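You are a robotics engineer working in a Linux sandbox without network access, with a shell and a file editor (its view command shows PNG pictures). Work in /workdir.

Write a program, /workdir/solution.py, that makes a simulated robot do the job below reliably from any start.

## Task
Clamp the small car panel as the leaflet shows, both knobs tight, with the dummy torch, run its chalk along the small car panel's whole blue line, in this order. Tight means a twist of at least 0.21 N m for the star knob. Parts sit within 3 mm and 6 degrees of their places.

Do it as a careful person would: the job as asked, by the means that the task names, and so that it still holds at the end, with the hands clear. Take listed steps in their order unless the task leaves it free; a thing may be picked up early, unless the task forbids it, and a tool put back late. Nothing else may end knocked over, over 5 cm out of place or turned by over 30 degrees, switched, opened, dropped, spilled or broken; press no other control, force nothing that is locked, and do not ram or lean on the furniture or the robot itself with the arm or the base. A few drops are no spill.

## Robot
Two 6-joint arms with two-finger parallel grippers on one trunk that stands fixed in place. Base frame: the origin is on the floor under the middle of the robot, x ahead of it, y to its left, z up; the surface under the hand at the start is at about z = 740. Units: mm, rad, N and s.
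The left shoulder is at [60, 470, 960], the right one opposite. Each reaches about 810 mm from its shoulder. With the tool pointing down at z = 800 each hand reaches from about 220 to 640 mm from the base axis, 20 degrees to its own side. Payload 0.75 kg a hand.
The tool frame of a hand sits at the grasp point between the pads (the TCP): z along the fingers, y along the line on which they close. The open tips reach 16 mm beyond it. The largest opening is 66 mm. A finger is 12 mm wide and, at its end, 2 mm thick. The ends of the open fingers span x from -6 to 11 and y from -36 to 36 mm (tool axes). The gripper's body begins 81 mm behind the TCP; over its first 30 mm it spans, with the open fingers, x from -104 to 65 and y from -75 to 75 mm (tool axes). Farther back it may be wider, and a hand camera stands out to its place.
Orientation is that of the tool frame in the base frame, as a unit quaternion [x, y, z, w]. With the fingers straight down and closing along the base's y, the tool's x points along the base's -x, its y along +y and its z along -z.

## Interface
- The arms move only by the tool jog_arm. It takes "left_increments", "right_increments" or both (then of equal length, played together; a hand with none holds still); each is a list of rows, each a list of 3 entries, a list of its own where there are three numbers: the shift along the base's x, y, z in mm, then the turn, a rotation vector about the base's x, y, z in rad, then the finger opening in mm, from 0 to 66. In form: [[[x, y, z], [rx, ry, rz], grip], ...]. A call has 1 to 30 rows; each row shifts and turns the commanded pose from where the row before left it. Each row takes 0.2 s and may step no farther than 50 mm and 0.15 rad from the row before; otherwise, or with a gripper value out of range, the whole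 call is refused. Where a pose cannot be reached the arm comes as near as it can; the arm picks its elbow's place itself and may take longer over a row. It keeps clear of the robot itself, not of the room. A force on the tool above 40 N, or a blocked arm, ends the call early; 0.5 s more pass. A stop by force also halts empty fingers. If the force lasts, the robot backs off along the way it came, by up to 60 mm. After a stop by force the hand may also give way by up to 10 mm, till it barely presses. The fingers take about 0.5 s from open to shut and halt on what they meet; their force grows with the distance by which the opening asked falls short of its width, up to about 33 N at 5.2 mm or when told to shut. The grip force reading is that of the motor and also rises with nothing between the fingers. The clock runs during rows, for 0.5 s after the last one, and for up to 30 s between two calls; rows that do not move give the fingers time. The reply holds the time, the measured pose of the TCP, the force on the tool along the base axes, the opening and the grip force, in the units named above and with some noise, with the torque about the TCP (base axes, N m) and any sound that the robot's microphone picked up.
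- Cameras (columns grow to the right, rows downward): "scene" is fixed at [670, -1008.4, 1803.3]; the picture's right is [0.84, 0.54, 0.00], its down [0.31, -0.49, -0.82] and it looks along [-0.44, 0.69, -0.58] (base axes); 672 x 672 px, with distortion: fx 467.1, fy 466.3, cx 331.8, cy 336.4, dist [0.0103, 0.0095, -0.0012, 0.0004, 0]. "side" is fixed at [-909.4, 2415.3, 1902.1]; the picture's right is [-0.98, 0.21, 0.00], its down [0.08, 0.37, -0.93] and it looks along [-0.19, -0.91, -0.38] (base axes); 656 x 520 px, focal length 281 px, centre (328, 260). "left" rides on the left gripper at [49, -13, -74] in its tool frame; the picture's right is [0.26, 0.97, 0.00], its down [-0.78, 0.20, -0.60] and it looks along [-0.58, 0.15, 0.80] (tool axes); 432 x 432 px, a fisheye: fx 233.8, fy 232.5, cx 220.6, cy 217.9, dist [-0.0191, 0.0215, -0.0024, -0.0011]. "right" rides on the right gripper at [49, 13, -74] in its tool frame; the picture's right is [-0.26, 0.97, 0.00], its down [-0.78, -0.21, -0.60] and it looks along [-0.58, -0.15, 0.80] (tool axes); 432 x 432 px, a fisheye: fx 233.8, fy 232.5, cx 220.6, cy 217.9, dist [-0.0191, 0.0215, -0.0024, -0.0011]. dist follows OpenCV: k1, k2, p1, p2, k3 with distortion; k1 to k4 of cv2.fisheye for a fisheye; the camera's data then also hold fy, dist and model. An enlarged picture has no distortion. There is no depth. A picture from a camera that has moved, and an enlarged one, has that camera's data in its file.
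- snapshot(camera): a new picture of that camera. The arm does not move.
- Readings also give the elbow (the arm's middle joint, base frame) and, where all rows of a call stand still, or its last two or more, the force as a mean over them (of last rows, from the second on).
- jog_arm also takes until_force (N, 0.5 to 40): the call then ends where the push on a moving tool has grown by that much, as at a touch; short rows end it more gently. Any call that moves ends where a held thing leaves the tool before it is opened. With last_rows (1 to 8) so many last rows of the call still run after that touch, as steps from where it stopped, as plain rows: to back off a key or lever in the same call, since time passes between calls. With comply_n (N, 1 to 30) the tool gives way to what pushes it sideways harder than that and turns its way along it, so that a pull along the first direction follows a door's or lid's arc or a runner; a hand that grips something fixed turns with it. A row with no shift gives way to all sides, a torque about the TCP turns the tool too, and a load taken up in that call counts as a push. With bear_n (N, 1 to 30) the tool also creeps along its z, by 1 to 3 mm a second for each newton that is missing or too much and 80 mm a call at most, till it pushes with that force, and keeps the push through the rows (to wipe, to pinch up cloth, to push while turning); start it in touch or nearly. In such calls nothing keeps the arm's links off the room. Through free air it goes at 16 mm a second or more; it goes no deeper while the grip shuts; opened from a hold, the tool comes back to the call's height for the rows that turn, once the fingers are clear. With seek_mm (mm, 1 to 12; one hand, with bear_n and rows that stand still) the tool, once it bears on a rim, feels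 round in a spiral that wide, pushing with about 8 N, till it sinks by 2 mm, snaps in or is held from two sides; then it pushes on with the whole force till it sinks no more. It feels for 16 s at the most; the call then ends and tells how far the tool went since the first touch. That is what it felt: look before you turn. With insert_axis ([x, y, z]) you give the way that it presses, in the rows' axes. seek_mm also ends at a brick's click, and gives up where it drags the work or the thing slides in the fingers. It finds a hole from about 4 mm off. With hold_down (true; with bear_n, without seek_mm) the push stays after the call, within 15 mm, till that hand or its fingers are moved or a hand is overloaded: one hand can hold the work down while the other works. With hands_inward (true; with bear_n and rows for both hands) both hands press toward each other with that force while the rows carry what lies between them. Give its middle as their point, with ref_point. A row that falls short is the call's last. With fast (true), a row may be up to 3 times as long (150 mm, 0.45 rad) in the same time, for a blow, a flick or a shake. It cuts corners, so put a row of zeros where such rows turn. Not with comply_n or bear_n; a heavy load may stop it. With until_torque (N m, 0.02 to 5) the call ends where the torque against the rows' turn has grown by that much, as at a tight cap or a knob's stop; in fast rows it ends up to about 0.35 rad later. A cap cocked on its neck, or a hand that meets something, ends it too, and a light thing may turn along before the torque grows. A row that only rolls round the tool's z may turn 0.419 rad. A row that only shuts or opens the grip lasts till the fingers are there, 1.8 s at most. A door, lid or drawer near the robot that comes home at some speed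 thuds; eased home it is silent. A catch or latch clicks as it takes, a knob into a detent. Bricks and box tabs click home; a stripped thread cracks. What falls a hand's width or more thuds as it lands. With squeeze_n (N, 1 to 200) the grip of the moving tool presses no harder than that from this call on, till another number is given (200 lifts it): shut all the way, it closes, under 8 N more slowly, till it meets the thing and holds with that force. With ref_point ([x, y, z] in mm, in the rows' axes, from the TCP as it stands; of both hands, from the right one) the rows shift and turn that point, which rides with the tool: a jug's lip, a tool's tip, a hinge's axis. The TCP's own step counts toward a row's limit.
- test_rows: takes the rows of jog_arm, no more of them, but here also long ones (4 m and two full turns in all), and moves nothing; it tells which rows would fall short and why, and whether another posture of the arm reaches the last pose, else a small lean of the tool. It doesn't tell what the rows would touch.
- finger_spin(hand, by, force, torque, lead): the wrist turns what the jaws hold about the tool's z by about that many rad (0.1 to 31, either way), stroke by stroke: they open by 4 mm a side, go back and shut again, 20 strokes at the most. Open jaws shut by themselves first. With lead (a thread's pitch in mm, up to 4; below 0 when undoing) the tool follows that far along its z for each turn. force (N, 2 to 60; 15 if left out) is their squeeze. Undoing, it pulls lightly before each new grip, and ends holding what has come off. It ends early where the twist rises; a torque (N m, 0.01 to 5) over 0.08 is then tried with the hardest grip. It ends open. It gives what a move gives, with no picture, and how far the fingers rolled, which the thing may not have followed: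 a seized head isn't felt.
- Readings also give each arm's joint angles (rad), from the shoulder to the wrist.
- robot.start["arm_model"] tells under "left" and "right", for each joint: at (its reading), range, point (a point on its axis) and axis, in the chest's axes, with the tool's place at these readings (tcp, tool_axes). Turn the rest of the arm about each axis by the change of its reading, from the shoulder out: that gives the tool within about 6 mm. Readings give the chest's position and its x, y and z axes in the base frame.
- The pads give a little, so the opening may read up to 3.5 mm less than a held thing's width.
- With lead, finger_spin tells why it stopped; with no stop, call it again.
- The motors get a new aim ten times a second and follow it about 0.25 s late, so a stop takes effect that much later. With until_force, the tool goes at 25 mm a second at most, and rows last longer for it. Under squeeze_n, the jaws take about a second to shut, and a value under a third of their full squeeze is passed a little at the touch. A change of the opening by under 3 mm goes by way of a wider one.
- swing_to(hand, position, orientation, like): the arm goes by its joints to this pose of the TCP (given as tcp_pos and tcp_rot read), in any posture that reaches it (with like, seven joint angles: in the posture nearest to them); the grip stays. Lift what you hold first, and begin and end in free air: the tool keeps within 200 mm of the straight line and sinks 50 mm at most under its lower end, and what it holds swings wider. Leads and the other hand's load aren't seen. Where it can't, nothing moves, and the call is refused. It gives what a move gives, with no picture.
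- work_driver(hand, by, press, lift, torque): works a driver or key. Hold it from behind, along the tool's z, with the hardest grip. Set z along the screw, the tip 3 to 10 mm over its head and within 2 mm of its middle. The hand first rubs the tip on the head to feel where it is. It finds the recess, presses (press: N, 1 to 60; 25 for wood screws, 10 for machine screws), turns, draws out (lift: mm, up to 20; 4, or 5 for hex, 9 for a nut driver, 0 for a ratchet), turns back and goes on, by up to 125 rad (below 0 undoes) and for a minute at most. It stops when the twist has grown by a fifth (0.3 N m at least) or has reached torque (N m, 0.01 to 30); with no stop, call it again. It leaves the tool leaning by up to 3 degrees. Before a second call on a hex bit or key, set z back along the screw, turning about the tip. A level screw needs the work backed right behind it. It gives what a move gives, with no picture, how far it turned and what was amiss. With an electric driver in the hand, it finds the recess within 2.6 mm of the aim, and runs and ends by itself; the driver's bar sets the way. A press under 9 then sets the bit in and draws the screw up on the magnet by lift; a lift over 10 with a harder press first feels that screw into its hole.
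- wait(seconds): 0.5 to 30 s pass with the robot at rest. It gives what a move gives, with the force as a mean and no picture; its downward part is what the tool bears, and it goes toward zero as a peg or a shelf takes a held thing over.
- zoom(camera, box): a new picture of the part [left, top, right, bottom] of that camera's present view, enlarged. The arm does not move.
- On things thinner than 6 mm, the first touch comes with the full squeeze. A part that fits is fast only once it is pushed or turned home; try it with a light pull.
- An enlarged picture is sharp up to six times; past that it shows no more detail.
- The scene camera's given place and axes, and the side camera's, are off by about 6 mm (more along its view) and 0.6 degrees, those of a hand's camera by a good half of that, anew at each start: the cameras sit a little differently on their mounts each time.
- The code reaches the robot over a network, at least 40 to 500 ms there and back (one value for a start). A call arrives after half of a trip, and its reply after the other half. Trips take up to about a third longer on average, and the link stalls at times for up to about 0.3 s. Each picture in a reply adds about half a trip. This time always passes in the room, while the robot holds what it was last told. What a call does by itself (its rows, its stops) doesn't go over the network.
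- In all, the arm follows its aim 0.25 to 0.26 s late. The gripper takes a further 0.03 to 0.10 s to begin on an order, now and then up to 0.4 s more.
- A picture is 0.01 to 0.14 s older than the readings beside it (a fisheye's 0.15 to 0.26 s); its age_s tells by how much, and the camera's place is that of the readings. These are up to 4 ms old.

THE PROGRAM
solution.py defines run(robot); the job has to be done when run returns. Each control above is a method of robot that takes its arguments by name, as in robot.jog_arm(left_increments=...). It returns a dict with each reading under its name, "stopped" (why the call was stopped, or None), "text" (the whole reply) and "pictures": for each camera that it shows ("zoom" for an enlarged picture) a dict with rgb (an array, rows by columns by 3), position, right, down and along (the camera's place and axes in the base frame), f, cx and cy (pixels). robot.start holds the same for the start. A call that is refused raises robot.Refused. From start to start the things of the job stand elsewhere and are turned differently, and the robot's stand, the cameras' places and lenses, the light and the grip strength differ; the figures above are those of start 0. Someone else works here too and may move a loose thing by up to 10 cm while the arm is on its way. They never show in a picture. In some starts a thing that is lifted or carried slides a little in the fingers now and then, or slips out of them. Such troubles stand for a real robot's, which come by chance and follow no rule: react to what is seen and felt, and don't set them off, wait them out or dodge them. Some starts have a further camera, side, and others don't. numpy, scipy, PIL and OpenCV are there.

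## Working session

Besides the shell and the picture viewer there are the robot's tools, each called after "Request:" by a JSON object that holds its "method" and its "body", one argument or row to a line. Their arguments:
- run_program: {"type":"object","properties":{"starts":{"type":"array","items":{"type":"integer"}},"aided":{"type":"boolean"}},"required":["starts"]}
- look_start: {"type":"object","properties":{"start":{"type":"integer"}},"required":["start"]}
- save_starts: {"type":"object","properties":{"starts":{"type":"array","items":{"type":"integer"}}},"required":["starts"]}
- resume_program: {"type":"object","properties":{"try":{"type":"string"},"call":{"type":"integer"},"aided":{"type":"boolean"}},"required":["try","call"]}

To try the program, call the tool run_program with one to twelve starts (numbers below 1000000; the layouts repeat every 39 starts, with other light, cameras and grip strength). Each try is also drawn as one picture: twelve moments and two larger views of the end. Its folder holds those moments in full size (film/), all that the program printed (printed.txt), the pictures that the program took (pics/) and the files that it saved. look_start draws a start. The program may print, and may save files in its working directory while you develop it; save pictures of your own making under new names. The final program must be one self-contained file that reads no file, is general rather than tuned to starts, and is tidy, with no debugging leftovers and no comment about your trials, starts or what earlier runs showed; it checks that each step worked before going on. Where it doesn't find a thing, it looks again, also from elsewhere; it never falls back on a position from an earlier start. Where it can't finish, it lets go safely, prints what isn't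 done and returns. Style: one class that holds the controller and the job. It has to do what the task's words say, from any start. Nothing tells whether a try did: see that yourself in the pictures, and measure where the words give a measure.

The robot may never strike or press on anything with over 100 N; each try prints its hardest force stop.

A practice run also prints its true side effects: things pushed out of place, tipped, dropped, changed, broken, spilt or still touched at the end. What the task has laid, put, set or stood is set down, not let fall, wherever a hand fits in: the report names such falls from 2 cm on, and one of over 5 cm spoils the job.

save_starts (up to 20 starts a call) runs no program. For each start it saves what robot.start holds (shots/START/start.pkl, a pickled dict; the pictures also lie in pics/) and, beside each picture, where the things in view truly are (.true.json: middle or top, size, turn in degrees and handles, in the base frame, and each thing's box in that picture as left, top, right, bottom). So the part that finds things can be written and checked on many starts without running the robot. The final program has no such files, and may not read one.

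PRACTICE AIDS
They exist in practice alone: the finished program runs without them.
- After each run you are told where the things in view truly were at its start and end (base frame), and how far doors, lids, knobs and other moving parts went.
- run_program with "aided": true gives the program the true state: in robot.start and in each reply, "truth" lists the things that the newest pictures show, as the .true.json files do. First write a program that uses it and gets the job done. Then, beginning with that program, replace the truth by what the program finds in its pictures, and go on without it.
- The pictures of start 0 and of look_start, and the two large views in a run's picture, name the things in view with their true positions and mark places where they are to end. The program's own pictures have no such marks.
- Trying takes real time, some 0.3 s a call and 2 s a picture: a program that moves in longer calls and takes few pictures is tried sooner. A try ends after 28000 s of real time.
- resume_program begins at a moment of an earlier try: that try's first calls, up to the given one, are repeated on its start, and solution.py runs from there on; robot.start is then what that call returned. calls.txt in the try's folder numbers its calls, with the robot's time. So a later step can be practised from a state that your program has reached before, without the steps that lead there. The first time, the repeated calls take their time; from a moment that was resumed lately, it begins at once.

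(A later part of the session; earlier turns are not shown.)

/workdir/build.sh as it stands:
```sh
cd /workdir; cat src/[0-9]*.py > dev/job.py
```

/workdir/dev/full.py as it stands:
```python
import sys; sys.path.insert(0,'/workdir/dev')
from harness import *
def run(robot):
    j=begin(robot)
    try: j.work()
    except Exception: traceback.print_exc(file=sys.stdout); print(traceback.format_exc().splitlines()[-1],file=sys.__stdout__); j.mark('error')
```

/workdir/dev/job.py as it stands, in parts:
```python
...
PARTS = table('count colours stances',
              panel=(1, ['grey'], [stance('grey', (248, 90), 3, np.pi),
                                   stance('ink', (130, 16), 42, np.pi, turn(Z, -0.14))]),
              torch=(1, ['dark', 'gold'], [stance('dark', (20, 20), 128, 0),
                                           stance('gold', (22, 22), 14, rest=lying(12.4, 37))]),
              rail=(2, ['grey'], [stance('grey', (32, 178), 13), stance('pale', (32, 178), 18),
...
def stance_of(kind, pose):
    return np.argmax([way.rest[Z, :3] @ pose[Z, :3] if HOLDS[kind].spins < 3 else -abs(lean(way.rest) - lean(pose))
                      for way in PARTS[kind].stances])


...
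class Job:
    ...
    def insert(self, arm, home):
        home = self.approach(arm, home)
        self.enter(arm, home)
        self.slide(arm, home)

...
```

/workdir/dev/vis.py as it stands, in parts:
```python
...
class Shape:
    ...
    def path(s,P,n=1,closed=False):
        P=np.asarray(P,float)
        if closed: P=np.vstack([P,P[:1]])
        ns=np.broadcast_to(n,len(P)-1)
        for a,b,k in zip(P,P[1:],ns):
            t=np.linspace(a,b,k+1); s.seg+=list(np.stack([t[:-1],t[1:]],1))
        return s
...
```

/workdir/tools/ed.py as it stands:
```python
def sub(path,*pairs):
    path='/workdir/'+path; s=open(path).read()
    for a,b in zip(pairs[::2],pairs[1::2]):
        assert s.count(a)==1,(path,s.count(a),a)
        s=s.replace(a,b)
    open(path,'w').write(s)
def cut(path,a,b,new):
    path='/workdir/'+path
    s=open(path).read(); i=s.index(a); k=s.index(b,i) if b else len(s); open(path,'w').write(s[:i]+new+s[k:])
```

```bash
cd /workdir; cat src/7_find.py src/8_plan.py
```

```text
    # ------------------------------------------------------------ finding things

    def solids(self, *ignored):
        """The (shape, pose) pairs of the jig and of the known things that no hand holds."""
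        skip = [*ignored, *(arm.held for arm in self.arms)]
        return [(SHAPES['jig'], self.jig)] + [(SHAPES[thing.kind], self.pose_of(thing)) for thing in self.things
                                              if not any(thing is other for other in skip)]

    def new_thing(self, kind, pose, seat=None):
        return Bag(kind=kind, pose=pose, stance=stance_of(kind, pose), seat=seat, fallen=self.surveyed, merit=0, tight=False)

    def pose_of(self, thing):
        return thing.pose if thing.seat is None else self.jig @ thing.seat

    def screens(self, picture, point, *ignored):
        """The solids that may stand between a camera and what lies round a point."""
        line = np.linspace(point, picture.pose[:3, 3], 12)
        return [(form, pose) for form, pose in self.solids(*ignored)
                if norm(line - apply(pose, form.middle), axis=1).min() < form.radius + 90]

    @staticmethod
    def spot(picture, thing, reach, sway, screens):
        """Fit a loose thing within a reach (mm) and a sway (rad) of its pose; it may lean on something."""
        form, way = SHAPES[thing.kind], PARTS[thing.kind].stances[thing.stance]
        guess = settled(thing)
        step = max(2 * norm(guess[:3, 3] - picture.pose[:3, 3]) / picture.focal[0], reach / 8)
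        x, y, yaw = grid(*(np.linspace(-half, half, 2 * int(half / pitch) + 1) * (half >= pitch) for half, pitch in
                           ((reach, step), (reach, step), (min(sway, way.period / 2), 1.5 * step / form.radius))))
        frame = inv(guess) @ shift(*apply(guess, form.middle))
        for moves in (frame @ shift(x, y) @ turn(Z, yaw) @ inv(frame), lobes(thing.kind)):
            guess = guess @ moves[rate(picture, form, guess, moves, screens).argmax()]
        level = fit([picture], form, guess, looseness(thing, [3, 3, 1.5], 0.5), np.geomspace(max(step, 1.5), 0.35, 5), screens)
        if level.score > 0.75 or form.radius < 30 or not thing.fallen:
            return level
        leaning = fit([picture], form, guess, looseness(thing, 4, 6), np.geomspace(4, 0.35, 8), screens)
        return leaning if leaning.score > level.score + 0.08 and leaning.found > 1.1 * level.found else level

    def best_views(self, pictures, thing):
        """The three pictures that show a thing best, each with its weight and with what may hide the thing there."""
        views, middle = [], self.middle(thing)
        holder = [(SHAPES['holder'], thing.pose)] * ((thing.kind, thing.stance) == ('torch', 0))
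        for picture in pictures:
            screens = self.screens(picture, middle) + holder
            ray = picture.pose[:3, 3] - middle
            size = visible(picture, SHAPES[thing.kind], thing.pose, screens).weight.sum()
            if size > 10:
                views.append((size * ray[Z] / norm(ray) ** 2, picture, screens))
        return sorted(views, key=lambda view: -view[0])[:3]

    def examine(self, pictures, thing, reach):
        """Fit a proposed thing within a reach of its pose, and judge its merit."""
        form, colours = SHAPES[thing.kind], PARTS[thing.kind].colours
        views = self.best_views(pictures, thing)
        scores, shares = [], []
        for _, picture, screens in views:
            sight = self.spot(picture, thing, *((7, 0) if scores else (reach, 0.65 * reach / form.radius)), screens)
            if not scores:
                thing.pose = sight.pose
            scores.append(sight.score)
            shares.append(contrast(picture, form, sight.pose, colours, screens))
        if views:
            score = np.average(scores, weights=[view[0] for view in views])
            thing.merit = score * min(2 * max(shares), 1) - 0.07 * thing.fallen * (len(pictures[:3]) - len(views))
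            thing.merit -= 0.03 * leans(thing) + (0.13 if 'grey' in colours else 0.05) * (lean(thing.pose) > 0.4)
            thing.why = np.round(scores + shares, 2).tolist()  #DBG
        return thing

    def tumbled(self, pictures, thing):
        """The likeliest ways for a proposed thing to have come to rest, leaning in any way and at any height."""
        form, views = SHAPES[thing.kind], [view[1] for view in self.best_views(pictures, thing)]
        if len(views) < 2:
            return []
        place = thing.pose @ inv(PARTS[thing.kind].stances[thing.stance].rest)
        poses = shift(*self.middle(thing)) @ turn(Z, heading(place)) @ attitudes(thing.kind) @ shift(*-form.middle)
        slides = shift(*grid(*[np.linspace(-12, 12, 13)] * 2))
        rates = np.array([rate(views[0], form, pose, inv(pose) @ slides @ pose) for pose in poses])
        doubt, results = spread(3, 0.12, shift(*form.middle)), []
        for index in np.argsort(-rates.max(1))[:8]:
            pose = fit(views[:1], form, slides[rates[index].argmax()] @ poses[index], doubt, (4, 3, 2, 1, 1)).pose
            ray = views[0].pose[:3, 3] - apply(pose, form.middle)
            lifted = shift(*np.outer(ray / ray[Z], np.arange(-24, 40))) @ pose
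            pose = lifted[sum(rate(view, form, pose, inv(pose) @ lifted) for view in views).argmax()]
            results.append(fit(views, form, pose, doubt, (3, 2, 2, 1.5, 1.5)))
        results.sort(key=lambda sight: -sight.score)
        return [self.new_thing(thing.kind, sight.pose) for sight in results[:2]]

    def proposals(self, pictures, kind):
        """Parts of a kind, in each stance, wherever a patch of their colour and size shows from above."""
        allowed, ground = grown(self.bench, -15) & ~self.built_up, self.ground
        for thing in self.things:
            area = self.footprints([(SHAPES[thing.kind], self.pose_of(thing))], 2)
            if thing.seat is not None and thing.kind in FLAT_TOPS and thing.kind != kind:
                ground = np.maximum(ground, area * (self.pose_of(thing)[Z, 3] + FLAT_TOPS[thing.kind]))
            elif thing.kind != 'holder':
                allowed &= ~area
        for number, way in enumerate(PARTS[kind].stances[:None if self.surveyed else 1]):
            layers = [coloured(picture, way.colour) for picture in pictures]
            mask = overlay(pictures, layers, ground + way.height)[..., 0]
            yaws = around(1 if way.period <= np.pi else 2 if way.size[0] != way.size[1] else int(SHAPES[kind].radius / 3))
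            count = 8 if max(way.size) < 22 else 4
            for place in rectangles(mask, *way.size, min(0.63 * max(way.size), 10), count, allowed):
                for pose in shift(z=ground[cell_of(place[:2, 3])]) @ place @ turn(Z, yaws) @ way.rest:
                    yield self.new_thing(kind, pose)

    def search(self, pictures, kind):
        """The parts of a kind that the pictures show and that are not known yet, the likeliest first.

        A doubtful one becomes the clue for a closer look.
        """
        found = [self.examine(pictures, thing, 14) for thing in self.proposals(pictures, kind)]
        found = sorted((thing for thing in found if self.apart(thing, self.known(kind))), key=lambda thing: -thing.merit)
        bar, kept = 0.68 if self.surveyed else 0.57, []
        if self.surveyed and len(pictures) == 3 and found and found[0].merit <= bar:
            bar = 0.6 if 'grey' in PARTS[kind].colours else 0.47
            found += [self.examine(pictures, other, 3) for thing in found[:4] for other in self.tumbled(pictures, thing)]
        self.cands = found  #DBG
        self.trace('search', kind, *[(c.pose[:2, 3].round().tolist(), int(c.stance), round(float(c.merit), 2)) for c in found if c.merit > .45])  #DBG
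        for thing in sorted(found, key=lambda thing: -thing.merit):
            if not self.apart(thing, self.known(kind) + kept) or self.buried(thing):
                continue
            if thing.merit > bar:
                kept.append(thing)
            elif thing.merit > 0.25 and self.clue is None:
                self.clue = self.middle(thing)
        return kept

    def apart(self, thing, others):
        return all(norm(self.middle(thing) - self.middle(other)) > 20 for other in others)

    def buried(self, thing):
        """Whether a thing's core would lie in the table or in a known solid."""
        form = SHAPES[thing.kind]
        core = apply(thing.pose, np.linspace(form.middle, form.corners, 4, endpoint=False).reshape(-1, 3))
        gaps = [distance_to(*one, core).min() for one in self.solids(*self.known('holder'))]
        return min(core[:, Z].min() - self.table, *gaps) < -4.5

    def middle(self, thing):
        return apply(self.pose_of(thing), SHAPES[thing.kind].middle)

    @staticmethod
    def footprints(solids, margin):
        mask = np.zeros(MAP_X.shape, np.uint8)
        for form, pose in solids:
            rows, columns = cell_of(apply(pose, form.corners))
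            cv2.fillConvexPoly(mask, cv2.convexHull(np.c_[columns, rows]), 1)
        return grown(mask, margin)

    def map_ground(self, pictures):
        """Map the bench, the trays on it, and the cells where either shows bare."""
        wood, blue, shade = (overlay(pictures, [coloured(picture, name) for picture in pictures], self.table + z)[..., 0]
                             for name, z in (('wood', 0), ('blue', 7), ('shade', 5)))
        self.bare, self.shaded = wood + blue > 0.3, shade > 0.5
        self.bench = np.maximum.accumulate(np.maximum.accumulate(hull_of(wood > 0.6)[::-1], 0), 1)[::-1]
        self.built_up = np.zeros(MAP_X.shape, bool)
        self.trays = np.zeros(MAP_X.shape, bool)
        count, labels, stats, _ = cv2.connectedComponentsWithStats(np.uint8((blue > 0.4) & self.bench))
        for label in range(1, count):
            if stats[label, cv2.CC_STAT_AREA] * CELL ** 2 > 15000:
                self.trays |= hull_of(labels == label)
        self.ground = self.table + 5.0 * self.trays + PLATE * self.footprints(self.solids()[:1], 0)

    def map_heights(self):
        """How high the bench may be built up at each cell: the trays' rims and sockets, and clutter as steep as it is wide."""
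        self.bare |= self.footprints(self.solids(), 7)
        self.shaded &= ~self.footprints(self.solids(*self.known('pin')), 14)
        rims = self.trays & (depth(self.trays) < 9)
        sockets = grown(grown(grown(self.shaded & (depth(self.trays) > 18), 4), -9), 5)
        clutter = grown(self.bench, -30) & ~self.bare & ~self.trays
        self.built_up = grown(grown(grown(grown(clutter, -2), 12), -40), 30)
        self.heights = (self.ground + 5.0 * rims + 14.0 * sockets + np.clip(2 * (depth(clutter) - CELL), 0, 25)
                        + np.minimum(4 * depth(self.built_up), 250))
        self.room = np.dstack([depth(self.heights < self.table + step) for step in TERRACES])

    def known(self, kind):
        return [thing for thing in self.things if thing.kind == kind]

    def missing(self, kind):
        return PARTS[kind].count - len(self.known(kind))

    def free_seats(self, kind):
        """The seats, in the jig's frame, that still lack a part of a kind."""
        seats = [shift(*np.multiply(SEATS[kind].place, [side, 1, 1])) for side in (1, -1)[:PARTS[kind].count]]
        taken = [thing.seat[X, 3] for thing in self.known(kind) if thing.seat is not None]
        return [seat for seat in seats if all(abs(seat[X, 3] - x) > 50 for x in taken)]

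    def take_stock(self, pictures, kinds):
        """Find the missing parts of some kinds, as far as the pictures show them."""
        for kind in kinds:
            if self.missing(kind):
                found = self.search(pictures, kind)[:self.missing(kind)]
                self.things += found
                if found and kind == 'torch' and not found[0].stance:
                    foot = found[0].pose[:2, 3]
                    self.things = [thing for thing in self.things if thing.kind != 'holder']
                    self.things.append(self.new_thing('holder', shift(*foot, self.ground[cell_of(foot)])))
                self.map_heights()

    # ------------------------------------------------------------ planning

    @staticmethod
    def hand(arm):
        """Balls that cover a hand and what it holds."""
        if arm.held is None:
            return hand_balls(arm.grip)
        form = SHAPES[arm.held.kind]
        points = apply(arm.in_hand, np.vstack([form.edges[::10, 0], form.corners[::3]]))
        return np.vstack([hand_balls(HOLDS[arm.held.kind].width), np.c_[points, np.zeros(len(points))]])

    def gaps(self, arm, tools, balls, floor, ignored=None):
        """For tool poses, the least gap between the arm and each known solid, the beam, and what rises above a floor."""
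        points = np.concatenate([apply(tools, balls[:, :3]), forearm_points(arm, tools)], -2)
        radii = np.r_[balls[:, 3], 45, 45, 45]
        gaps = [(distance_to(form, pose, points) - radii).min(-1) for form, pose in self.solids(ignored)]
        levels = self.table + TERRACES
        terrace = np.hypot(self.room[cell_of(points)], np.maximum(points[..., 2:] - levels, 0)) - radii[:, None]
        terrace = np.where(levels > np.reshape(floor, (-1, 1)) + 2.5, terrace.min(-2), 99)
        beam = norm(np.maximum((points - arm.shoulder)[..., ::2] - BEAM, 0), axis=-1) - radii
        return np.array(gaps + [beam.min(-1), terrace.min(-1)])

    def effort(self, arm, thing, poses, holds, rise, play=None):
        """The cost of holding a thing at each pose in each way, tipped within a play, and of rising from there."""
        tools = poses[..., None, :, :] @ holds
        floor = np.broadcast_to(self.ground[cell_of(poses[..., :2, 3])][..., None], tools.shape[:-2])
        balls = hand_balls(gape(thing.kind))
        cost = np.where(tools[..., Z, Z] < -0.42, (tools[..., Z, X] + 0.3) ** 2 + 4 * tools[..., Z, Y] ** 2, np.inf)
        for tool in self.failures:
            cost += 3.0 * (norm((tools - tool) * [1, 1, 1, 0.02], axis=(-1, -2)) < 0.6)
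        fine = np.isfinite(cost)
        if play is not None and fine.any():
            eased = tipped(arm, tools[fine], PINCH[:3, 3], play, REACH - 4)
            swings = Rotation.from_matrix((eased @ inv(tools[fine]))[:, :3, :3]).as_rotvec()
            cost[fine] += 4 * norm(swings @ inv(play).T, axis=1) ** 2
            tools[fine] = eased
        cost[fine] += (strain(arm, tools[fine]) + strain(arm, shift(z=rise) @ tools[fine])) / 2
        fine = np.isfinite(cost)
        lowest = (apply(tools[fine], balls[:, :3])[..., Z] - balls[:, 3]).min(-1) - floor[fine]
        gaps = np.min([self.gaps(arm, shift(z=z) @ tools[fine], balls, floor[fine], thing) for z in (0, 20)], 0)
        cost[fine] += np.where(gaps < -12, np.inf, (np.maximum(5 - gaps, 0) / 3) ** 2 + 30 * (gaps < -5)).sum(0)
        cost[fine] += np.where(lowest < -1.5, np.inf, 2 * np.maximum(1 - lowest, 0))
        return cost

    def plan(self, thing, targets, slanting):
        """Choose the arm, the hold and the goal for a thing: a target, or a free place from which one can be reached."""
        ways, extra = grips(thing.kind, slanting)
        holds, ways = ways[0], spins(thing.kind)[:, None, None] @ ways
        takes = np.array([self.effort(arm, thing, settled(thing), ways.reshape(-1, 4, 4), 30) for arm in self.arms])
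        takes = (takes.reshape(2, -1, *extra.shape) + extra).reshape(2, -1, len(holds))
        seat = SEATS[thing.kind]
        play = self.jig[:3, :3] * seat.tip
        gives = 2 * np.array([self.effort(arm, thing, targets, holds, seat.entry + 12, play) for arm in self.arms])
        totals, goals = takes.min(1)[:, None] + gives, targets
        for number in {thing.stance, PARTS[thing.kind].stances[thing.stance].better}:
            if totals.min() <= takes.min() + gives.min() + RELAY_COST:
                break
            stops = self.free_places(thing, number)
            rests = np.full((2, *stops.shape[:2], len(holds)), np.inf)
            for side, arm in enumerate(self.arms):
                some = np.union1d(np.argsort(takes[side].min(0))[:30], np.argsort(gives[side].min(0) + extra[0])[:30])
                rests[side][..., some] = self.effort(arm, thing, stops, holds[some], 30)
            onward = (rests.min(2) + gives.min(1)[:, None] + extra[0]).min((0, 2))
            relayed = takes.min(1)[:, None, None] + rests + onward[:, None, None] + RELAY_COST
            totals = np.concatenate([totals, relayed.reshape(2, -1, len(holds))], 1)
            goals = np.concatenate([goals, stops.reshape(-1, 4, 4)])
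        side, goal, hold = np.unravel_index(totals.argmin(), totals.shape)
        spin, way = np.unravel_index(takes[side, :, hold].argmin(), ways.shape[:2])
        return Bag(cost=totals.min(), thing=thing, arm=self.arms[side], take=ways[spin, way, hold], hold=ways[spin, 0, hold],
                   goal=goals[goal] @ holds[hold] @ inv(ways[spin, 0, hold]), direct=goal < len(targets))

    def free_places(self, thing, number):
        """Flat, clear places between the arms for a thing in a stance; for each, the poses that hold alike."""
        way = PARTS[thing.kind].stances[number]
        studs = [(Bag(corners=corners), self.jig) for corners in SHAPES['jig'].hulls[1:]]
        steps = cv2.morphologyEx(self.heights, cv2.MORPH_GRADIENT, np.ones((3, 3))) > 0
        space = depth(grown(self.bench, -25) & ~steps & ~self.built_up
                      & ~self.footprints(self.solids(thing)[1:] + studs, 4))
        turns = spins(thing.kind)[::12 if abs(way.rest[Z, Z]) < 0.9 else HOLDS[thing.kind].spins // 13 + 1]
        x, y, yaw = grid(np.arange(280, 600, 14), np.arange(-400, 400, 14), around(18)[:max(18 // len(turns), 1)])
        places = shift(x, y, self.ground[cell_of(np.c_[x, y])]) @ turn(Z, yaw)
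        half = np.abs(apply(way.rest, SHAPES[thing.kind].corners)).max(0)
        area = np.column_stack(grid(*(np.linspace(-side, side, int(side / 7) + 2) for side in half[:2]), [0]))
        margin = space[cell_of(apply(places, area))].min(1)
        order = [index for index in np.argsort(-margin) if margin[index] > 10]
        zones = np.c_[x // 70, y // 70, yaw][order]
        return places[order][np.unique(zones, axis=0, return_index=True)[1], None] @ way.rest @ turns

    def route(self, arm, goal):
        """Joint readings that lead to a pose, as low as may be, over whatever stands between."""
        if self.room is None:
            return [motor_joints(arm, goal)]
        start = self.tool(arm)
        balls = self.hand(arm)
        options = []
        for inward, height in zip(*grid((0, 100, 200), np.arange(30, 330, 25))):
            corners = [shift(z=max(self.table + height - pose[Z, 3], least)) @ pose
                       for pose, least in ((start, 0), (goal, 12))]
            corners = [within_reach(arm, pose, max(min(norm(wrist(arm, pose)), REACH + 3) - inward, 260)) for pose in corners]
            joints = inverse(arm, np.array([start, *corners, goal]))
            marks = np.concatenate([forward(arm, np.linspace(a, b, count))
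                                    for a, b, count in zip(joints, joints[1:], (10, 50, 10))])
            gaps = self.gaps(arm, marks, balls, self.table - 5).min(0)
            travelled = np.r_[0, norm(np.diff(apply(marks, balls[:, :3])[..., :2], axis=0), axis=2).max(1).cumsum()]
            wanted = np.minimum(gaps[0] - 2 + 0.2 * travelled, gaps[-1] - 2 + 0.2 * (travelled[-1] - travelled))
            lack = max((np.minimum(wanted, 25) - gaps).max(), 0)
            options.append((lack + 0.02 * (height + inward), [*corners, goal]))
            if lack == 0:
                break
        best = min(options, key=lambda option: option[0])
        self.trace('route', round(best[0], 1), len(options), *[p[:3, 3].round() for p in best[1]])  #DBG
        return [motor_joints(arm, pose) for pose in best[1]]
```

```bash
cd /workdir; sed -n '170,292p' src/2_shapes.py; cat src/94_work.py
```

```text
# The first stance of a part is the upright one. Grey parts have it twice, to be told on a grey ground too.
PARTS = table('count colours stances',
              panel=(1, ['grey'], [stance('grey', (248, 90), 3, np.pi),
                                   stance('ink', (130, 16), 42, np.pi, turn(Z, -0.14))]),
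              torch=(1, ['dark', 'gold'], [stance('dark', (20, 20), 128, 0),
                                           stance('gold', (22, 22), 14, rest=lying(12.4, 37))]),
              rail=(2, ['grey'], [stance('grey', (32, 178), 13), stance('pale', (32, 178), 18),
                                  *edgewise('pale', 30, 178, 20)]),
              strap=(2, ['yellow'], [stance('yellow', (24, 80), 8), *edgewise('yellow', 24, 80, 12)]),
              knob=(2, ['red'], [stance('red', (32, 32), 17, np.pi / 3),
                                 stance('red', (30, 30), 17, rest=lying(6.9, 12, 0.88)),
                                 stance('red', (16, 32), 17, rest=lying(16.6, 16)),
                                 stance('red', (32, 32), 9, np.pi / 3, lying(23, 0, np.pi), better=2)]),
              pin=(2, ['gold'], [stance('gold', (16, 16), 17, 0), stance('gold', (36, 12), 5, rest=lying(5, 17))]),
              collar=(2, ['grey'], [stance('grey', (20, 20), 6, 0), stance('shade', (8, 8), 6, 0)]))
FLAT_TOPS = dict(rail=20, panel=2, strap=12)

# How each part is held: the width between the fingertips, where they may meet, their headings, how far out of square
# they may come at it, how many turns of the part hold alike, the axis about which it is taken not to turn in the
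# fingers, and its weight (N).
ACROSS = [np.pi / 2, -np.pi / 2]
HOLDS = table('width points yaws slant spins steady weight',
              panel=(56, [(x, 0, 28) for x in (0, -10, 10, -20, 20)], [0], 0.2, 2, [], 1.5),
              torch=(25, [(0, 0, 105)], [0], 0, 24, [Z], 0.7),
              rail=(30, [(0, y, 12) for y in (5, -20, 30, -40, 45, -55, 60)], ACROSS, 0.3, 1, [Y], 2.7),
              strap=(24, [(0, y, 7) for y in (3, -18, 18, 33)], ACROSS, 0.3, 1, [Y], 0.6),
              knob=(32, [(0, 0, 16)], [0], 0, 24, [], 0.2),
              pin=(10, [(0, 0, 24)], [0], 0, 24, [Z], 0.2),
              collar=(22, [(0, 0, 5), (0, 0, 7)], [0], 0, 24, [Z], 0.2))

# What guides a part into its seat, each with its origin in the middle of its top.
STUD = shape(cone(0, 0, -12, -0.9, 3.95, 3.95) + ring(0, 0, -0.9, 3.95) + ring(0, 0, 0, 3.05))
SOCKET = shape(ring(0, 0, 0, 5.6) + solid(level(box(-9, 9, -9, 9), -1), level(box(-9, 9, -9, 9), 0)))
PINS = shape([piece for x in (-RAIL_X, RAIL_X)
              for piece in pin(x, -16, 0, 5.3) + rim(box(x - 15, x + 15, -74.8, 73.7), -16, 6)])
PIN_HEAD = shape(pin(0, 20, 36, 5.3))
LINE = shape(dome(0))

# Where each part sits on the jig (on its +x side), its guide, how far that stands above the seat, the height from
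# which the part slides home by itself, how far it may be tipped about each axis, and the y of its guide hole.
SEATS = table('place guide entry slide tip hole',
              rail=((RAIL_X, -0.8, PLATE), STUD, STUD_TOP - PLATE, 6, (0.04, 0.025, 0.015), 48),
              pin=((RAIL_X, PIN_Y, PLATE), SOCKET, 20, 10, (0.05, 0.05, 0.1), 0),
              panel=((0, PIN_Y, 35), PINS, 16, 5, (0.26, 0.03, 0.003), 0),
              strap=((RAIL_X, 45.6, 37), STUD, STUD_TOP - 37, 6, (0.06, 0.06, 0.03), 1.6),
              collar=((RAIL_X, STUD_Y, 49), STUD, STUD_TOP - 49, 11, (0.1, 0.1, 0.1), 0),
              knob=((RAIL_X, STUD_Y, 64.5), STUD, STUD_TOP - 64.5, 3.5, (0.03, 0.03, 0.1), 0),
              torch=(None, None, HOLDER, 12, (0.03, 0.03, 0.1), 0))
RELAY_COST = 2.5
PECKS = [(0, 0), (1.4, 0), (-1.4, 0), (0.7, 1.2), (-0.7, -1.2), (0.7, -1.2), (-0.7, 1.2), (2.8, 0), (-2.8, 0), (4.2, 0)]
EASINGS = [(0, 1.5), (1.2, 2.5), (-1.2, 2.5), (0, -1)]
WIGGLE = np.outer([1, 1, 0, -1, -1, 0], [0, 4, 0]).tolist() + np.outer([1, 1, 0, -1, -1, 0], [1.5, 0, 0]).tolist()
COLLAR_TOP, KNOB_GRIP, KNOB_GAPE, PITCH = 57.0, 15.0, 54.0, 1.25
TIGHT = 0.21  # N m


def is_tight(twists):
    """Whether a knob has resisted with well over the twist asked, or with safely more for several steps."""
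    return max(twists, default=0) > 1.6 * TIGHT or sum(twist > 1.2 * TIGHT for twist in twists) > 3


def grips(kind, slanting):
    """The tool poses, in a part's frame, that can take it, and the cost of each.

    Those of the first row are square to the part. With the others it swings square as the fingers shut.
    """
    hold = HOLDS[kind]
    slants = hold.slant * np.array([0, -0.5, 0.5, -1, 1] if slanting and hold.slant else [0])
    skew, side = np.array(grid(slants, slants))[..., None]
    index, yaw, tilt = grid(range(len(hold.points)), hold.yaws, around(80))
    points = np.array(hold.points)[index]
    poses = shift(*points.T) @ turn(Z, yaw + skew) @ turn(X, side) @ turn(Y, np.pi - tilt)
    off_centre = norm(points - points[0], axis=1) / (8 if kind == 'panel' else 25)
    return poses @ inv(PINCH), off_centre ** 2 + (side / 0.12) ** 2 + (skew / 0.12) ** 2


def spins(kind):
    return turn(Z, around(HOLDS[kind].spins))


def lobes(kind):
    """The turns about its axis that make a round part look different."""
    return turn(Z, around(36)[:6 if kind == 'knob' else 1])


def attitudes(kind):
    """The ways for a part to lean: any for a round one; a long one keeps about its heading."""
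    if HOLDS[kind].spins > 2:
        yaw, pitch = grid(around(24), np.arange(0.3, dict(knob=3, collar=1.6).get(kind, 2.2), 0.3))
        return turn(Z, yaw) @ turn(Y, pitch)
    yaw, sway, pitch, roll = grid([0, np.pi], [-0.06, 0, 0.06], [-0.3, -0.15, 0, 0.15, 0.3], np.arange(-4, 5) * 0.35)
    return turn(Z, yaw + sway) @ turn(X, pitch) @ turn(Y, roll / (4 if kind == 'panel' else 1))


def stance_of(kind, pose):
    return np.argmax([way.rest[Z, :3] @ pose[Z, :3] if HOLDS[kind].spins < 3 else -abs(lean(way.rest) - lean(pose))
                      for way in PARTS[kind].stances])


def gape(kind):
    """The opening with which the fingers go round a part."""
    return min(OPEN, HOLDS[kind].width + 12)


def leans(thing):
    return lean(thing.pose @ inv(PARTS[thing.kind].stances[thing.stance].rest)) > 0.06


def settled(thing):
    """A loose thing's pose, put level unless it plainly leans."""
    rest = PARTS[thing.kind].stances[thing.stance].rest
    return thing.pose if leans(thing) else upright(thing.pose @ inv(rest)) @ rest


def looseness(thing, slide, rock):
    """The covariance of a loose thing that may slide, and whose ends may rise or sink, by so many mm."""
    form, way = SHAPES[thing.kind], PARTS[thing.kind].stances[thing.stance]
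    swing = [*np.divide(way.size[::-1], max(way.size)) * rock / form.radius, 0.1 if way.period else 0.001]
    return spread(slide, swing, shift(*form.middle) @ inv(way.rest)) + spread(0, [0, 0, 0.1 * (thing.kind == 'knob')])


    # ------------------------------------------------------------ the whole job

    def empty_hands(self):
        for arm in self.arms:
            if arm.held is not None:
                self.put_aside(arm)

    def persist(self, step, *details):
        """Do a step, beginning it anew with empty hands whenever something is not as it should be."""
        for _ in range(10):
            try:
                self.empty_hands()
                return step(*details)
            except (LookupError, self.robot.Refused) as trouble:
                print(f'{trouble}; trying again')
                if type(trouble) is not LookupError: print(__import__('traceback').format_exc())  #DBG
        raise RuntimeError('a step went wrong again and again')

    def withdraw(self):
        for arm in self.arms:
            if not arm.parked:
                self.park(arm)

    def work(self):
        steps = [('find the jig and the parts', self.survey)]
        steps += [(f'mount every {kind}', self.mount, kind) for kind in SEATS if SEATS[kind].place]
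        steps += [('tighten both knobs', self.tighten), ('chalk the blue line', self.chalk_line)]
        for queue in (steps, [('take the hands clear', self.withdraw)]):
            try:
                while queue:
                    self.persist(*queue[0][1:])
                    self.mark(queue[0][0].split()[-1])  #DBG
                    del queue[0]
            except RuntimeError as trouble:
                print(f'Not done, as {trouble}:', '; '.join(step[0] for step in queue))


def run(robot):
    Job(robot).work()
```

```bash
cd /workdir; cat > tmp/e.py <<'E'
import sys; sys.path.insert(0,'tools')
from ed import *
sub('src/7_find.py',"""        return Bag(kind=kind, pose=pose, stance=stance_of(kind, pose), seat=seat, fallen=self.surveyed, merit=0, tight=False)
""","""        number = stance_of(kind, pose) if kind in PARTS else 0
        return Bag(kind=kind, pose=pose, stance=number, seat=seat, fallen=self.surveyed, merit=0, tight=False)
""")
E
python3 tmp/e.py; sh build.sh; timeout 550 python3 tools/sv.py 035_start7 035_start18 035_start8 035_start5 035_start13 2>&1 | cut -c1-200 | tail -50
```

```text
035_start7 t20 panel0 6(0.82) torch0 4(0.68) rail0 6(0.72) rail0 5(0.64) strap0 5(0.85) strap0 6(0.77) knob0 6(0.84) knob0 225(0.80) pin0 6(0.81) pin0 451(0.77) collar0 5(0.80) collar0 5(0.75) truth 1
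035_start18 t20 panel0 3(0.87) torch0 3(0.72) rail0 3(0.80) rail0 4(0.68) strap0 5(0.83) strap0 4(0.79) knob0 6(0.83) knob0 4(0.79) pin0 4(0.79) pin0 3(0.76) collar0 4(0.84) collar0 4(0.77) truth 12
035_start8 t20 panel0 5(0.76) torch0 5(0.73) rail0 5(0.80) rail0 5(0.65) strap0 5(0.84) strap0 4(0.79) knob0 6(0.86) knob0 148(0.78) pin0 5(0.78) pin0 5(0.75) collar0 6(0.82) collar0 6(0.81) truth 11
035_start5 t21 panel0 4(0.89) torch0 4(0.72) rail0 4(0.77) rail0 4(0.67) strap0 5(0.87) strap0 4(0.87) knob0 5(0.85) knob0 4(0.83) pin0 5(0.81) pin0 471(0.79) collar0 3(0.82) collar0 4(0.78) truth 11
035_start13 t20 panel0 4(0.81) torch0 2(0.69) rail0 6(0.78) rail0 6(0.65) strap0 3(0.79) strap0 3(0.77) knob0 1(0.85) knob0 6(0.81) pin0 7(0.77) pin0 6(0.69) collar0 4(0.81) collar0 2(0.78) truth 12
```

```bash
cd /workdir; cat src/92_knob.py src/93_chalk.py src/5_motion.py
```

```text
    # ------------------------------------------------------------ the knobs

    def plan_stroke(self, knob):
        """The arm and the holds, 15 degrees apart and clockwise, that turn a knob farthest with least effort."""
        poses = np.array([shift(*knob.pose[:2, 3], self.jig[Z, 3] + z) for z in (SEATS['knob'].place[Z], COLLAR_TOP)])
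        options = []
        for arm, tilt in ((arm, tilt) for arm in self.arms for tilt in np.arange(-0.6, 0.95, 0.1)):
            holds = turn(Z, -around(24)) @ shift(z=KNOB_GRIP) @ turn(Y, np.pi - tilt) @ inv(PINCH)
            costs = self.effort(arm, knob, poses, holds, 10).max(0)
            for first, count in zip(*grid(range(24), (2, 4, 8, 12, 16))):
                arc = np.arange(first, first + count + 1) % 24
                options.append((costs[arc].max() + 24 / count, arm, holds[arc]))
        cost, arm, holds = min(options, key=lambda option: option[0])
        if np.isinf(cost):
            raise RuntimeError('no hand can turn a knob')
        self.trace('stroke plan', arm.name, round(cost, 1), 15 * (len(holds) - 1), 'tilt', round(np.degrees(-np.arcsin(holds[0][2, 0]))))  #DBG
        return arm, holds

    def stroke(self, arm, centre, holds, free=None):
        """Grip a knob, turn it through the holds and let go.

        Given the twists of a free turn, go in half steps, stop when it is tight, and give the twists beyond those.
        """
        arc = motor_joints(arm, shift(*centre) @ holds)
        self.follow(arm, arc[:1], 25)
        self.set_grip(arm, 0)
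        def st(tag):  #DBG
            self.trace(tag, apply(self.tool(arm), PINCH[:3, 3]) - centre - [0, 0, KNOB_GRIP], round(np.degrees(heading(self.tool(arm) @ inv(holds[0])))), self.reading(arm, 'ft_force'), self.reading(arm, 'ft_torque').tolist(), self.reading(arm, 'width'), [(t['yaw'], t['centre'][2]) for t in self.robot.truth if 'knob' in t['name']])  #DBG
        st('  shut')  #DBG
        if abs(self.reading(arm, 'width') - HOLDS['knob'].width) > 5:
            self.set_grip(arm, KNOB_GAPE)
            self.rise(arm, 40)
            raise LookupError('the fingers missed the knob')
        twists = []
        if free is None:
            self.follow(arm, arc[1:])
        else:
            for joints, usual in zip((arc[:-1, None] + np.diff(arc, axis=0)[:, None] * [[0.5], [1]]).reshape(-1, 6), free):
                self.follow(arm, [joints])
                twists.append(self.reading(arm, 'ft_torque')[Z] - usual)
                if is_tight(twists):
                    break
            self.trace('  twists', np.round(twists, 2).tolist())  #DBG
        st('  turned')  #DBG
        self.set_grip(arm, KNOB_GAPE)
        if not is_tight(twists):
            self.follow(arm, arc[-2::-1], 40)
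        return twists

    def screw_down(self, knob):
        """Feel the first stroke for how a knob runs free, and the last ones for how it takes hold."""
        arm, holds = self.plan_stroke(knob)
        arm.grip = KNOB_GAPE
        self.travel(arm, shift(*knob.pose[:3, 3] + [0, 0, 22]) @ holds[0])
        self.confirm(arm, knob)
        self.hover(arm, shift(*knob.pose[:3, 3] + [0, 0, 16]) @ holds[0], PINCH[:3, 3], 2)
        free, thread = None, knob.seat[Z, 3] - COLLAR_TOP
        while thread > -4 * PITCH:
            knob.seat[Z, 3] = COLLAR_TOP + max(thread, 0)
            knob.pose[Z, 3] = self.pose_of(knob)[Z, 3]
            centre = knob.pose[:3, 3]
            thread -= PITCH * (len(holds) - 1) / 24
            if free is None:
                twists = free = self.stroke(arm, centre, holds, np.zeros(2 * len(holds)))
            else:
                twists = self.stroke(arm, centre, holds, free if thread < PITCH / 2 else None)
            if is_tight(twists):
                self.trace('tight:', arm.name, round(max(twists), 2), 'thread', round(thread, 1))  #DBG
                knob.tight = True
                return self.rise(arm, 40)
        raise RuntimeError('a knob would not come tight')

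    def tighten(self):
        self.mount('knob')
        for knob in sorted(self.known('knob'), key=lambda knob: knob.pose[Y, 3], reverse=self.arms[1].parked):
            if not knob.tight:
                self.screw_down(knob)

    # ------------------------------------------------------------ the torch

    def plan_chalk(self, torch, top):
        """Choose the arm, its hold on the torch, and the hand's tilts along the line."""
        heights, angles = grid([105, 120], np.arange(0.25, 1, 0.1))
        holds = shift(z=heights) @ turn(Y, np.pi - angles) @ inv(PINCH)
        slants, turns = np.arange(-0.2, 0.8, 0.025), spins('torch')
        line, normals = blue_line(7, top)
        options = []
        for arm in self.arms:
            poses = np.array([facing(arm, point, 0) @ turn(Y, np.pi - slants) for point in line])
            steepness = poses[..., :3, Z] @ normals[..., None]
            leads = self.effort(arm, torch, poses, holds, 10) + np.where(steepness > 0.17, 3 - 3 * steepness, np.inf)
            takes = self.effort(arm, torch, settled(torch) @ turns, holds, 75)
            costs = takes.min(0) + leads.min(1).mean(0) + heights / 15 + 2 * np.abs(angles - 0.55)
            best = costs.argmin()
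            hold = turns[takes[:, best].argmin()] @ holds[best]
            options.append(Bag(cost=costs[best], thing=torch, arm=arm, take=hold, hold=hold,
                               tilts=angles[best] + slants[leads[..., best].argmin(1)]))
        plan = min(options, key=lambda option: option.cost)
        if np.isinf(plan.cost):
            raise RuntimeError('no hand can lead the torch along the line')
        self.trace('== plan chalk', plan.arm.name, round(plan.cost - 7, 1), 'hold', round(np.degrees(-np.arcsin(plan.hold[2, 0]))), 'hand', np.degrees(plan.tilts).round())  #DBG
        return plan

    @staticmethod
    def chalk(arm):
        """The centre of the chalk's round end, in the tool frame."""
        return apply(arm.in_hand, [0, 0, CHALK_RADIUS])

    def pointing(self, arm, point, tilt):
        """The tool pose that has the chalk at a point."""
        return within_reach(arm, facing(arm, point, tilt) @ shift(*-self.chalk(arm)), REACH + 3)

    def draw(self, arm, path, press):
        """Lead the chalk along a path of (point, normal, tilt), aiming so many mm under the surface."""
        above = [motor_joints(arm, self.pointing(arm, point + [0, 0, 16], tilt)) for point, _, tilt in path]
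        self.follow(arm, above[len(path) // 2::-2])
        point, normal, tilt = path[0]
        self.hover(arm, self.pointing(arm, point + [0, 0, 8], tilt), self.chalk(arm), 1.2)
        last = above[0]
        for point, normal, tilt in [(point + [0, 0, 4], 0 * normal, tilt), path[0], *path, path[-1]]:
            joints = motor_joints(arm, self.pointing(arm, point, tilt))
            arm.sense = np.clip(arm.sense + (joints - last) / 0.003, -1, 1)
            joints = motor_joints(arm, self.pointing(arm, point + arm.bias - press * normal, tilt))
            self.send(arm, [forward(arm, joints + lead(joints, arm.sense, self.load(arm)))])
            self.check_hold(arm, [self.picture(arm)])
            last = motor_joints(arm, self.pointing(arm, point, tilt))
            miss = point - apply(self.tool(arm), self.chalk(arm))
            arm.bias = np.clip(arm.bias + 0.4 * (miss - normal * max(miss @ normal, -2)), -9, 9)
            self.trace('  draw', miss - normal * (miss @ normal), round(-miss @ normal, 1), 'bias', arm.bias, 'sense', arm.sense[:3], self.reading(arm, 'ft_force'))  #DBG
        self.follow(arm, above[:len(path) // 2:-2], rests=2)

    def blue_left(self, top):
        """How many of fifty points along the line are not seen to be chalked, from either side."""
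        line, normals = blue_line(50, top)
        chalked = np.zeros(len(line), bool)
        for arm in sorted(self.arms, key=lambda arm: arm.parked):
            if chalked.all():
                break
            picture = self.close_up(self.look_at(arm, top[:3, 3], 190, 0.2, roll=2.0 * arm.side), top[:3, 3], 85)
            sight = fit([picture], LINE, top, spread([3, 3, 1], 0.01), (4, 3, 2, 1))
            points = apply(sight.pose @ inv(top), line)
            pixels = project(picture, points)[None]
            yellow = sample(coloured(picture, 'yellow') * open_view(picture), pixels)[0] > 0.5
            chalked |= yellow & (((picture.pose[:3, 3] - points) * normals).sum(1) > 0)
            self.show('line', [picture], LINE, sight, [])  #DBG
            self.trace('chalked', round(sight.score, 2), ''.join('#' if one else '.' for one in chalked))  #DBG
        return (~chalked).sum()

    def use_torch(self, top, press):
        """Take the torch from its holder, run its chalk along the line and put it back."""
        self.recover('torch')
        if not self.known('holder'):
            raise RuntimeError("the torch's holder is nowhere to be seen")
        torch, holder = self.known('torch') + self.known('holder')
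        if torch.stance:
            self.bring('torch', holder.pose @ spins('torch'))
        plan = self.plan_chalk(torch, top)
        arm = plan.arm
        self.pick(plan)
        holder.pose[:2, 3] = torch.pose[:2, 3]
        self.travel(arm, self.pointing(arm, apply(top, [0, 0, 22]), plan.tilts[3]))
        line, normals = blue_line(41, self.sight_guide(arm, LINE, top))
        path = list(zip(line + CHALK_RADIUS * normals, normals, np.interp(np.linspace(0, 6, 41), range(7), plan.tilts)))
        self.draw(arm, path[::1 if norm(line[0] - arm.shoulder) > norm(line[-1] - arm.shoulder) else -1], press)
        self.insert(arm, holder.pose @ turn(Z, heading(torch.pose)))

    def chalk_line(self):
        """Chalk the blue line till no blue is left."""
        top = self.jig @ shift(*SEATS['panel'].place) @ shift(z=DOME_TOP)
        for press in (2.5, 4, 6):
            self.use_torch(top, press)
            if not self.blue_left(top):
                return
        raise RuntimeError('the blue line is not chalked from end to end')

class Job:
    """Drives the robot through the job. A step that cannot be done raises RuntimeError."""

    def __init__(self, robot):
        self.robot = robot
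        self.readings = dict(robot.start)
        self.arms = [self.new_arm('left', 1), self.new_arm('right', -1)]
        self.table = 740.0
        self.jig = self.room = self.clue = None
        self.things, self.failures, self.surveyed = [], [], False

    def new_arm(self, name, side):
        start = self.robot.start
        camera = start['pictures'][name]
        mount = shift(*camera['position'])
        mount[:3, :3] = Rotation.from_matrix(np.column_stack([camera[k] for k in ('right', 'down', 'along')])).as_matrix()
        arm = Bag(name=name, side=side, shoulder=np.add(start['chest position'], start['arm_model'][name]['point'][1]),
                  flaws=np.zeros(8), sense=np.zeros(6), bias=np.zeros(3), grip=OPEN, held=None, in_hand=None,
                  taken=None, parked=False, jolted=False)
        arm.command = self.read_tool(arm)
        arm.mount = inv(arm.command) @ mount
        return arm

    # ------------------------------------------------------------ readings

    def reading(self, arm, name):
        return np.array(self.readings[f'{arm.name}_{name}'])

    def read_tool(self, arm):
        pose = shift(*self.reading(arm, 'tcp_pos'))
        pose[:3, :3] = Rotation.from_quat(self.reading(arm, 'tcp_rot')).as_matrix()
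        return pose

    def tool(self, arm):
        return true_tool(arm, self.read_tool(arm), arm.flaws)

    def picture(self, arm, box=None):
        """A picture from a hand's camera, or an enlarged part of it."""
        if box is None:
            data = self.robot.snapshot(camera=arm.name)['pictures'][arm.name]
        else:
            data = self.robot.zoom(camera=arm.name, box=[int(value) for value in box])['pictures']['zoom']
        picture = Bag(image=cv2.GaussianBlur(np.float32(data['rgb']), (0, 0), 0.8), grain=None, hues=None, arm=arm,
                      focal=np.array([data['f'], data.get('fy', data['f'])]),
                      centre=np.array([data['cx'], data['cy']]) - 0.5,
                      fisheye=[*data['dist'][::-1], 1] if data.get('model') == 'fisheye' else None,
                      read=self.read_tool(arm), opening=float(self.reading(arm, 'width')))
        if box is None:
            arm.sample = picture
        return self.register(picture)

    @staticmethod
    def register(picture):
        """Work out where a picture was taken from, by what is known of its arm."""
        tool = true_tool(picture.arm, picture.read, picture.arm.flaws)
        picture.pose = tool @ picture.arm.mount
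        picture.screens = [(finger_shape(picture.opening), tool)]
        return picture

    def close_up(self, wide, point, radius):
        """An enlarged picture of what lies within a radius of a point."""
        size = np.array(wide.image.shape[1::-1])
        half = np.clip(radius * wide.focal[0] / norm(point - wide.pose[:3, 3]), 36, 120)
        middle = np.clip(project(wide, point), half, size - half)
        return self.picture(wide.arm, [*(middle - half), *(middle + half)])

    # ------------------------------------------------------------ moving

    def send(self, arm, commands, rests=0):
        """Jog through commanded poses. Gives the reason if the robot stopped early."""
        rows, last, trouble = [], arm.command, None
        for command in commands:
            step = gap(last, command)
            count = int(max(norm(step[:3]) / 48, norm(step[3:]) / 0.145)) + 1
            rows += [step / count] * count
            last = command
        rows += [np.zeros(6)] * rests
        while rows and not trouble:
            batch, rows = np.round(rows[:30], 6), rows[30:]
            increments = [[row[:3], row[3:], float(arm.grip)] for row in batch.tolist()]
            reply = self.robot.jog_arm(**{f'{arm.name}_increments': increments})
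            self.readings.update(reply)
            trouble = reply['stopped'] or next((line for line in reply['text'].splitlines() if 'out of reach' in line), None)
            for row in batch:
                arm.command = nudged(arm.command, row)
        if trouble:
            self.trace('TROUBLE', trouble)  #DBG
            joints = inverse(arm, self.read_tool(arm))
            arm.command = forward(arm, joints + lead(joints, SAGGED if reply['stopped'] else arm.sense, self.load(arm)))
            arm.jolted = True
        self.mind_load(arm)
        return trouble

    @staticmethod
    def load(arm):
        return 0 if arm.held is None else HOLDS[arm.held.kind].weight

    def follow(self, arm, route, pace=35.0, rests=0):
        """Go through joint readings, at so many mm a row, aiming ahead by what the joints will trail."""
        here = inverse(arm, self.read_tool(arm))
        commands = []
        for goal in route:
            change = goal - here
            marks = forward(arm, np.linspace(here, goal, 4))
            steps = np.array([gap(a, b) for a, b in zip(marks, marks[1:])])
            count = int(max(norm(steps[:, :3], axis=1).sum(), 280 * norm(steps[:, 3:], axis=1).sum()) / pace) + 1
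            for joints in np.linspace(here, goal, count + 1)[1:]:
                arm.sense = np.clip(arm.sense + change / count / 0.003, -1, 1)
                commands.append(forward(arm, joints + lead(joints, arm.sense, self.load(arm))))
            here = goal
        return self.send(arm, commands, rests)

    def pause(self):
        self.readings.update(self.robot.wait(seconds=0.5))

    def set_grip(self, arm, opening):
        arm.grip = opening
        self.send(arm, [], rests=2)

    def rest_pose(self, arm):
        return facing(arm, arm.shoulder + [230, 0, 70], 0)

    def swing(self, arm, pose):
        """Go to a pose by the robot's own planner, after which the commanded pose is known exactly."""
        self.readings.update(self.robot.swing_to(hand=arm.name, position=pose[:3, 3].tolist(),
                                                 orientation=Rotation.from_matrix(pose[:3, :3]).as_quat().tolist()))
        arm.jolted = bool(self.readings['stopped'])
        arm.command = self.read_tool(arm) if arm.jolted else pose
```

```bash
cd /workdir; ls runs | tail -60 | tr '\n' ' '; cp dev/full.py solution.py; cat tools/sm.py | head -40; df -h /workdir | tail -1; du -sh runs
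```

```text
008_start0 010_start0 011_start0 012_start0 012_start3 013_start0 014_start39 015_start45 015_start47 015_start49 015_start54 015_start56 015_start57 016_start0 017_start0 018_start0 018_start11 018_start2 019_start11 020_start0 020_start11 020_start2 021_start0 021_start2 022_start0 022_start39 023_start39 024_start11 025_start11 026_start11 027_start11 028_start11 029_start1 029_start15 029_start17 029_start3 029_start4 029_start5 029_start7 029_start8 030_start11 031_start1 031_start13 031_start15 031_start17 031_start18 031_start4 031_start5 031_start8 032_start17 033_start17 034_start17 035_start0 035_start13 035_start18 035_start2 035_start3 035_start5 035_start7 035_start8 # one line per run: plan (arm, tilt/cost) and heights after each peck
import sys,re,glob
for d in sorted(glob.glob('/workdir/runs/%s_*'%sys.argv[1]),key=lambda d:int(d.split('start')[1])):
    o=[d.split('start')[1]+':']
    for l in open(d+'/log.txt'):
        w=l.split(); b=re.findall(r'\[([^\]]*)\]',l)
        if '== plan' in l: o.append('| %s%s%s/%s%s'%(w[4][:3],w[5][0].upper(),w[8],w[6],'>' if w[-1]=='False' else ''))
        elif 'inserted' in l: o.append('%.0f'%float(b[0].split()[2]))
        elif ' inspect ' in l and b:
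            v=[float(x) for x in b[0].split()]
            if float(w[4])<.55 or max(map(abs,v[:3]))>3: o.append('INSPECT %s %s'%(w[4],v[:3]))
        elif ' guide ' in l and float(w[3])<.5: o.append('GUIDE'+w[3])
        elif 'STOP' in l: o.append('STOP'+w[0])
        elif 'tight:' in l: o.append('| tight '+' '.join(w[3:]))
        elif 'chalked' in l and w[0].isdigit(): o.append('blue%d'%w[4].count('.'))
        elif 'again' in l or 'Error' in l and 'raise' not in l or l.startswith(('Not','Done')): o.append('{%s}'%l.strip()[:60])
        if w and w[0].isdigit(): last=w[1]
    print(*o,'t='+last)
/dev/vda        252G   12G   70G  14% /
9.8G	runs
```

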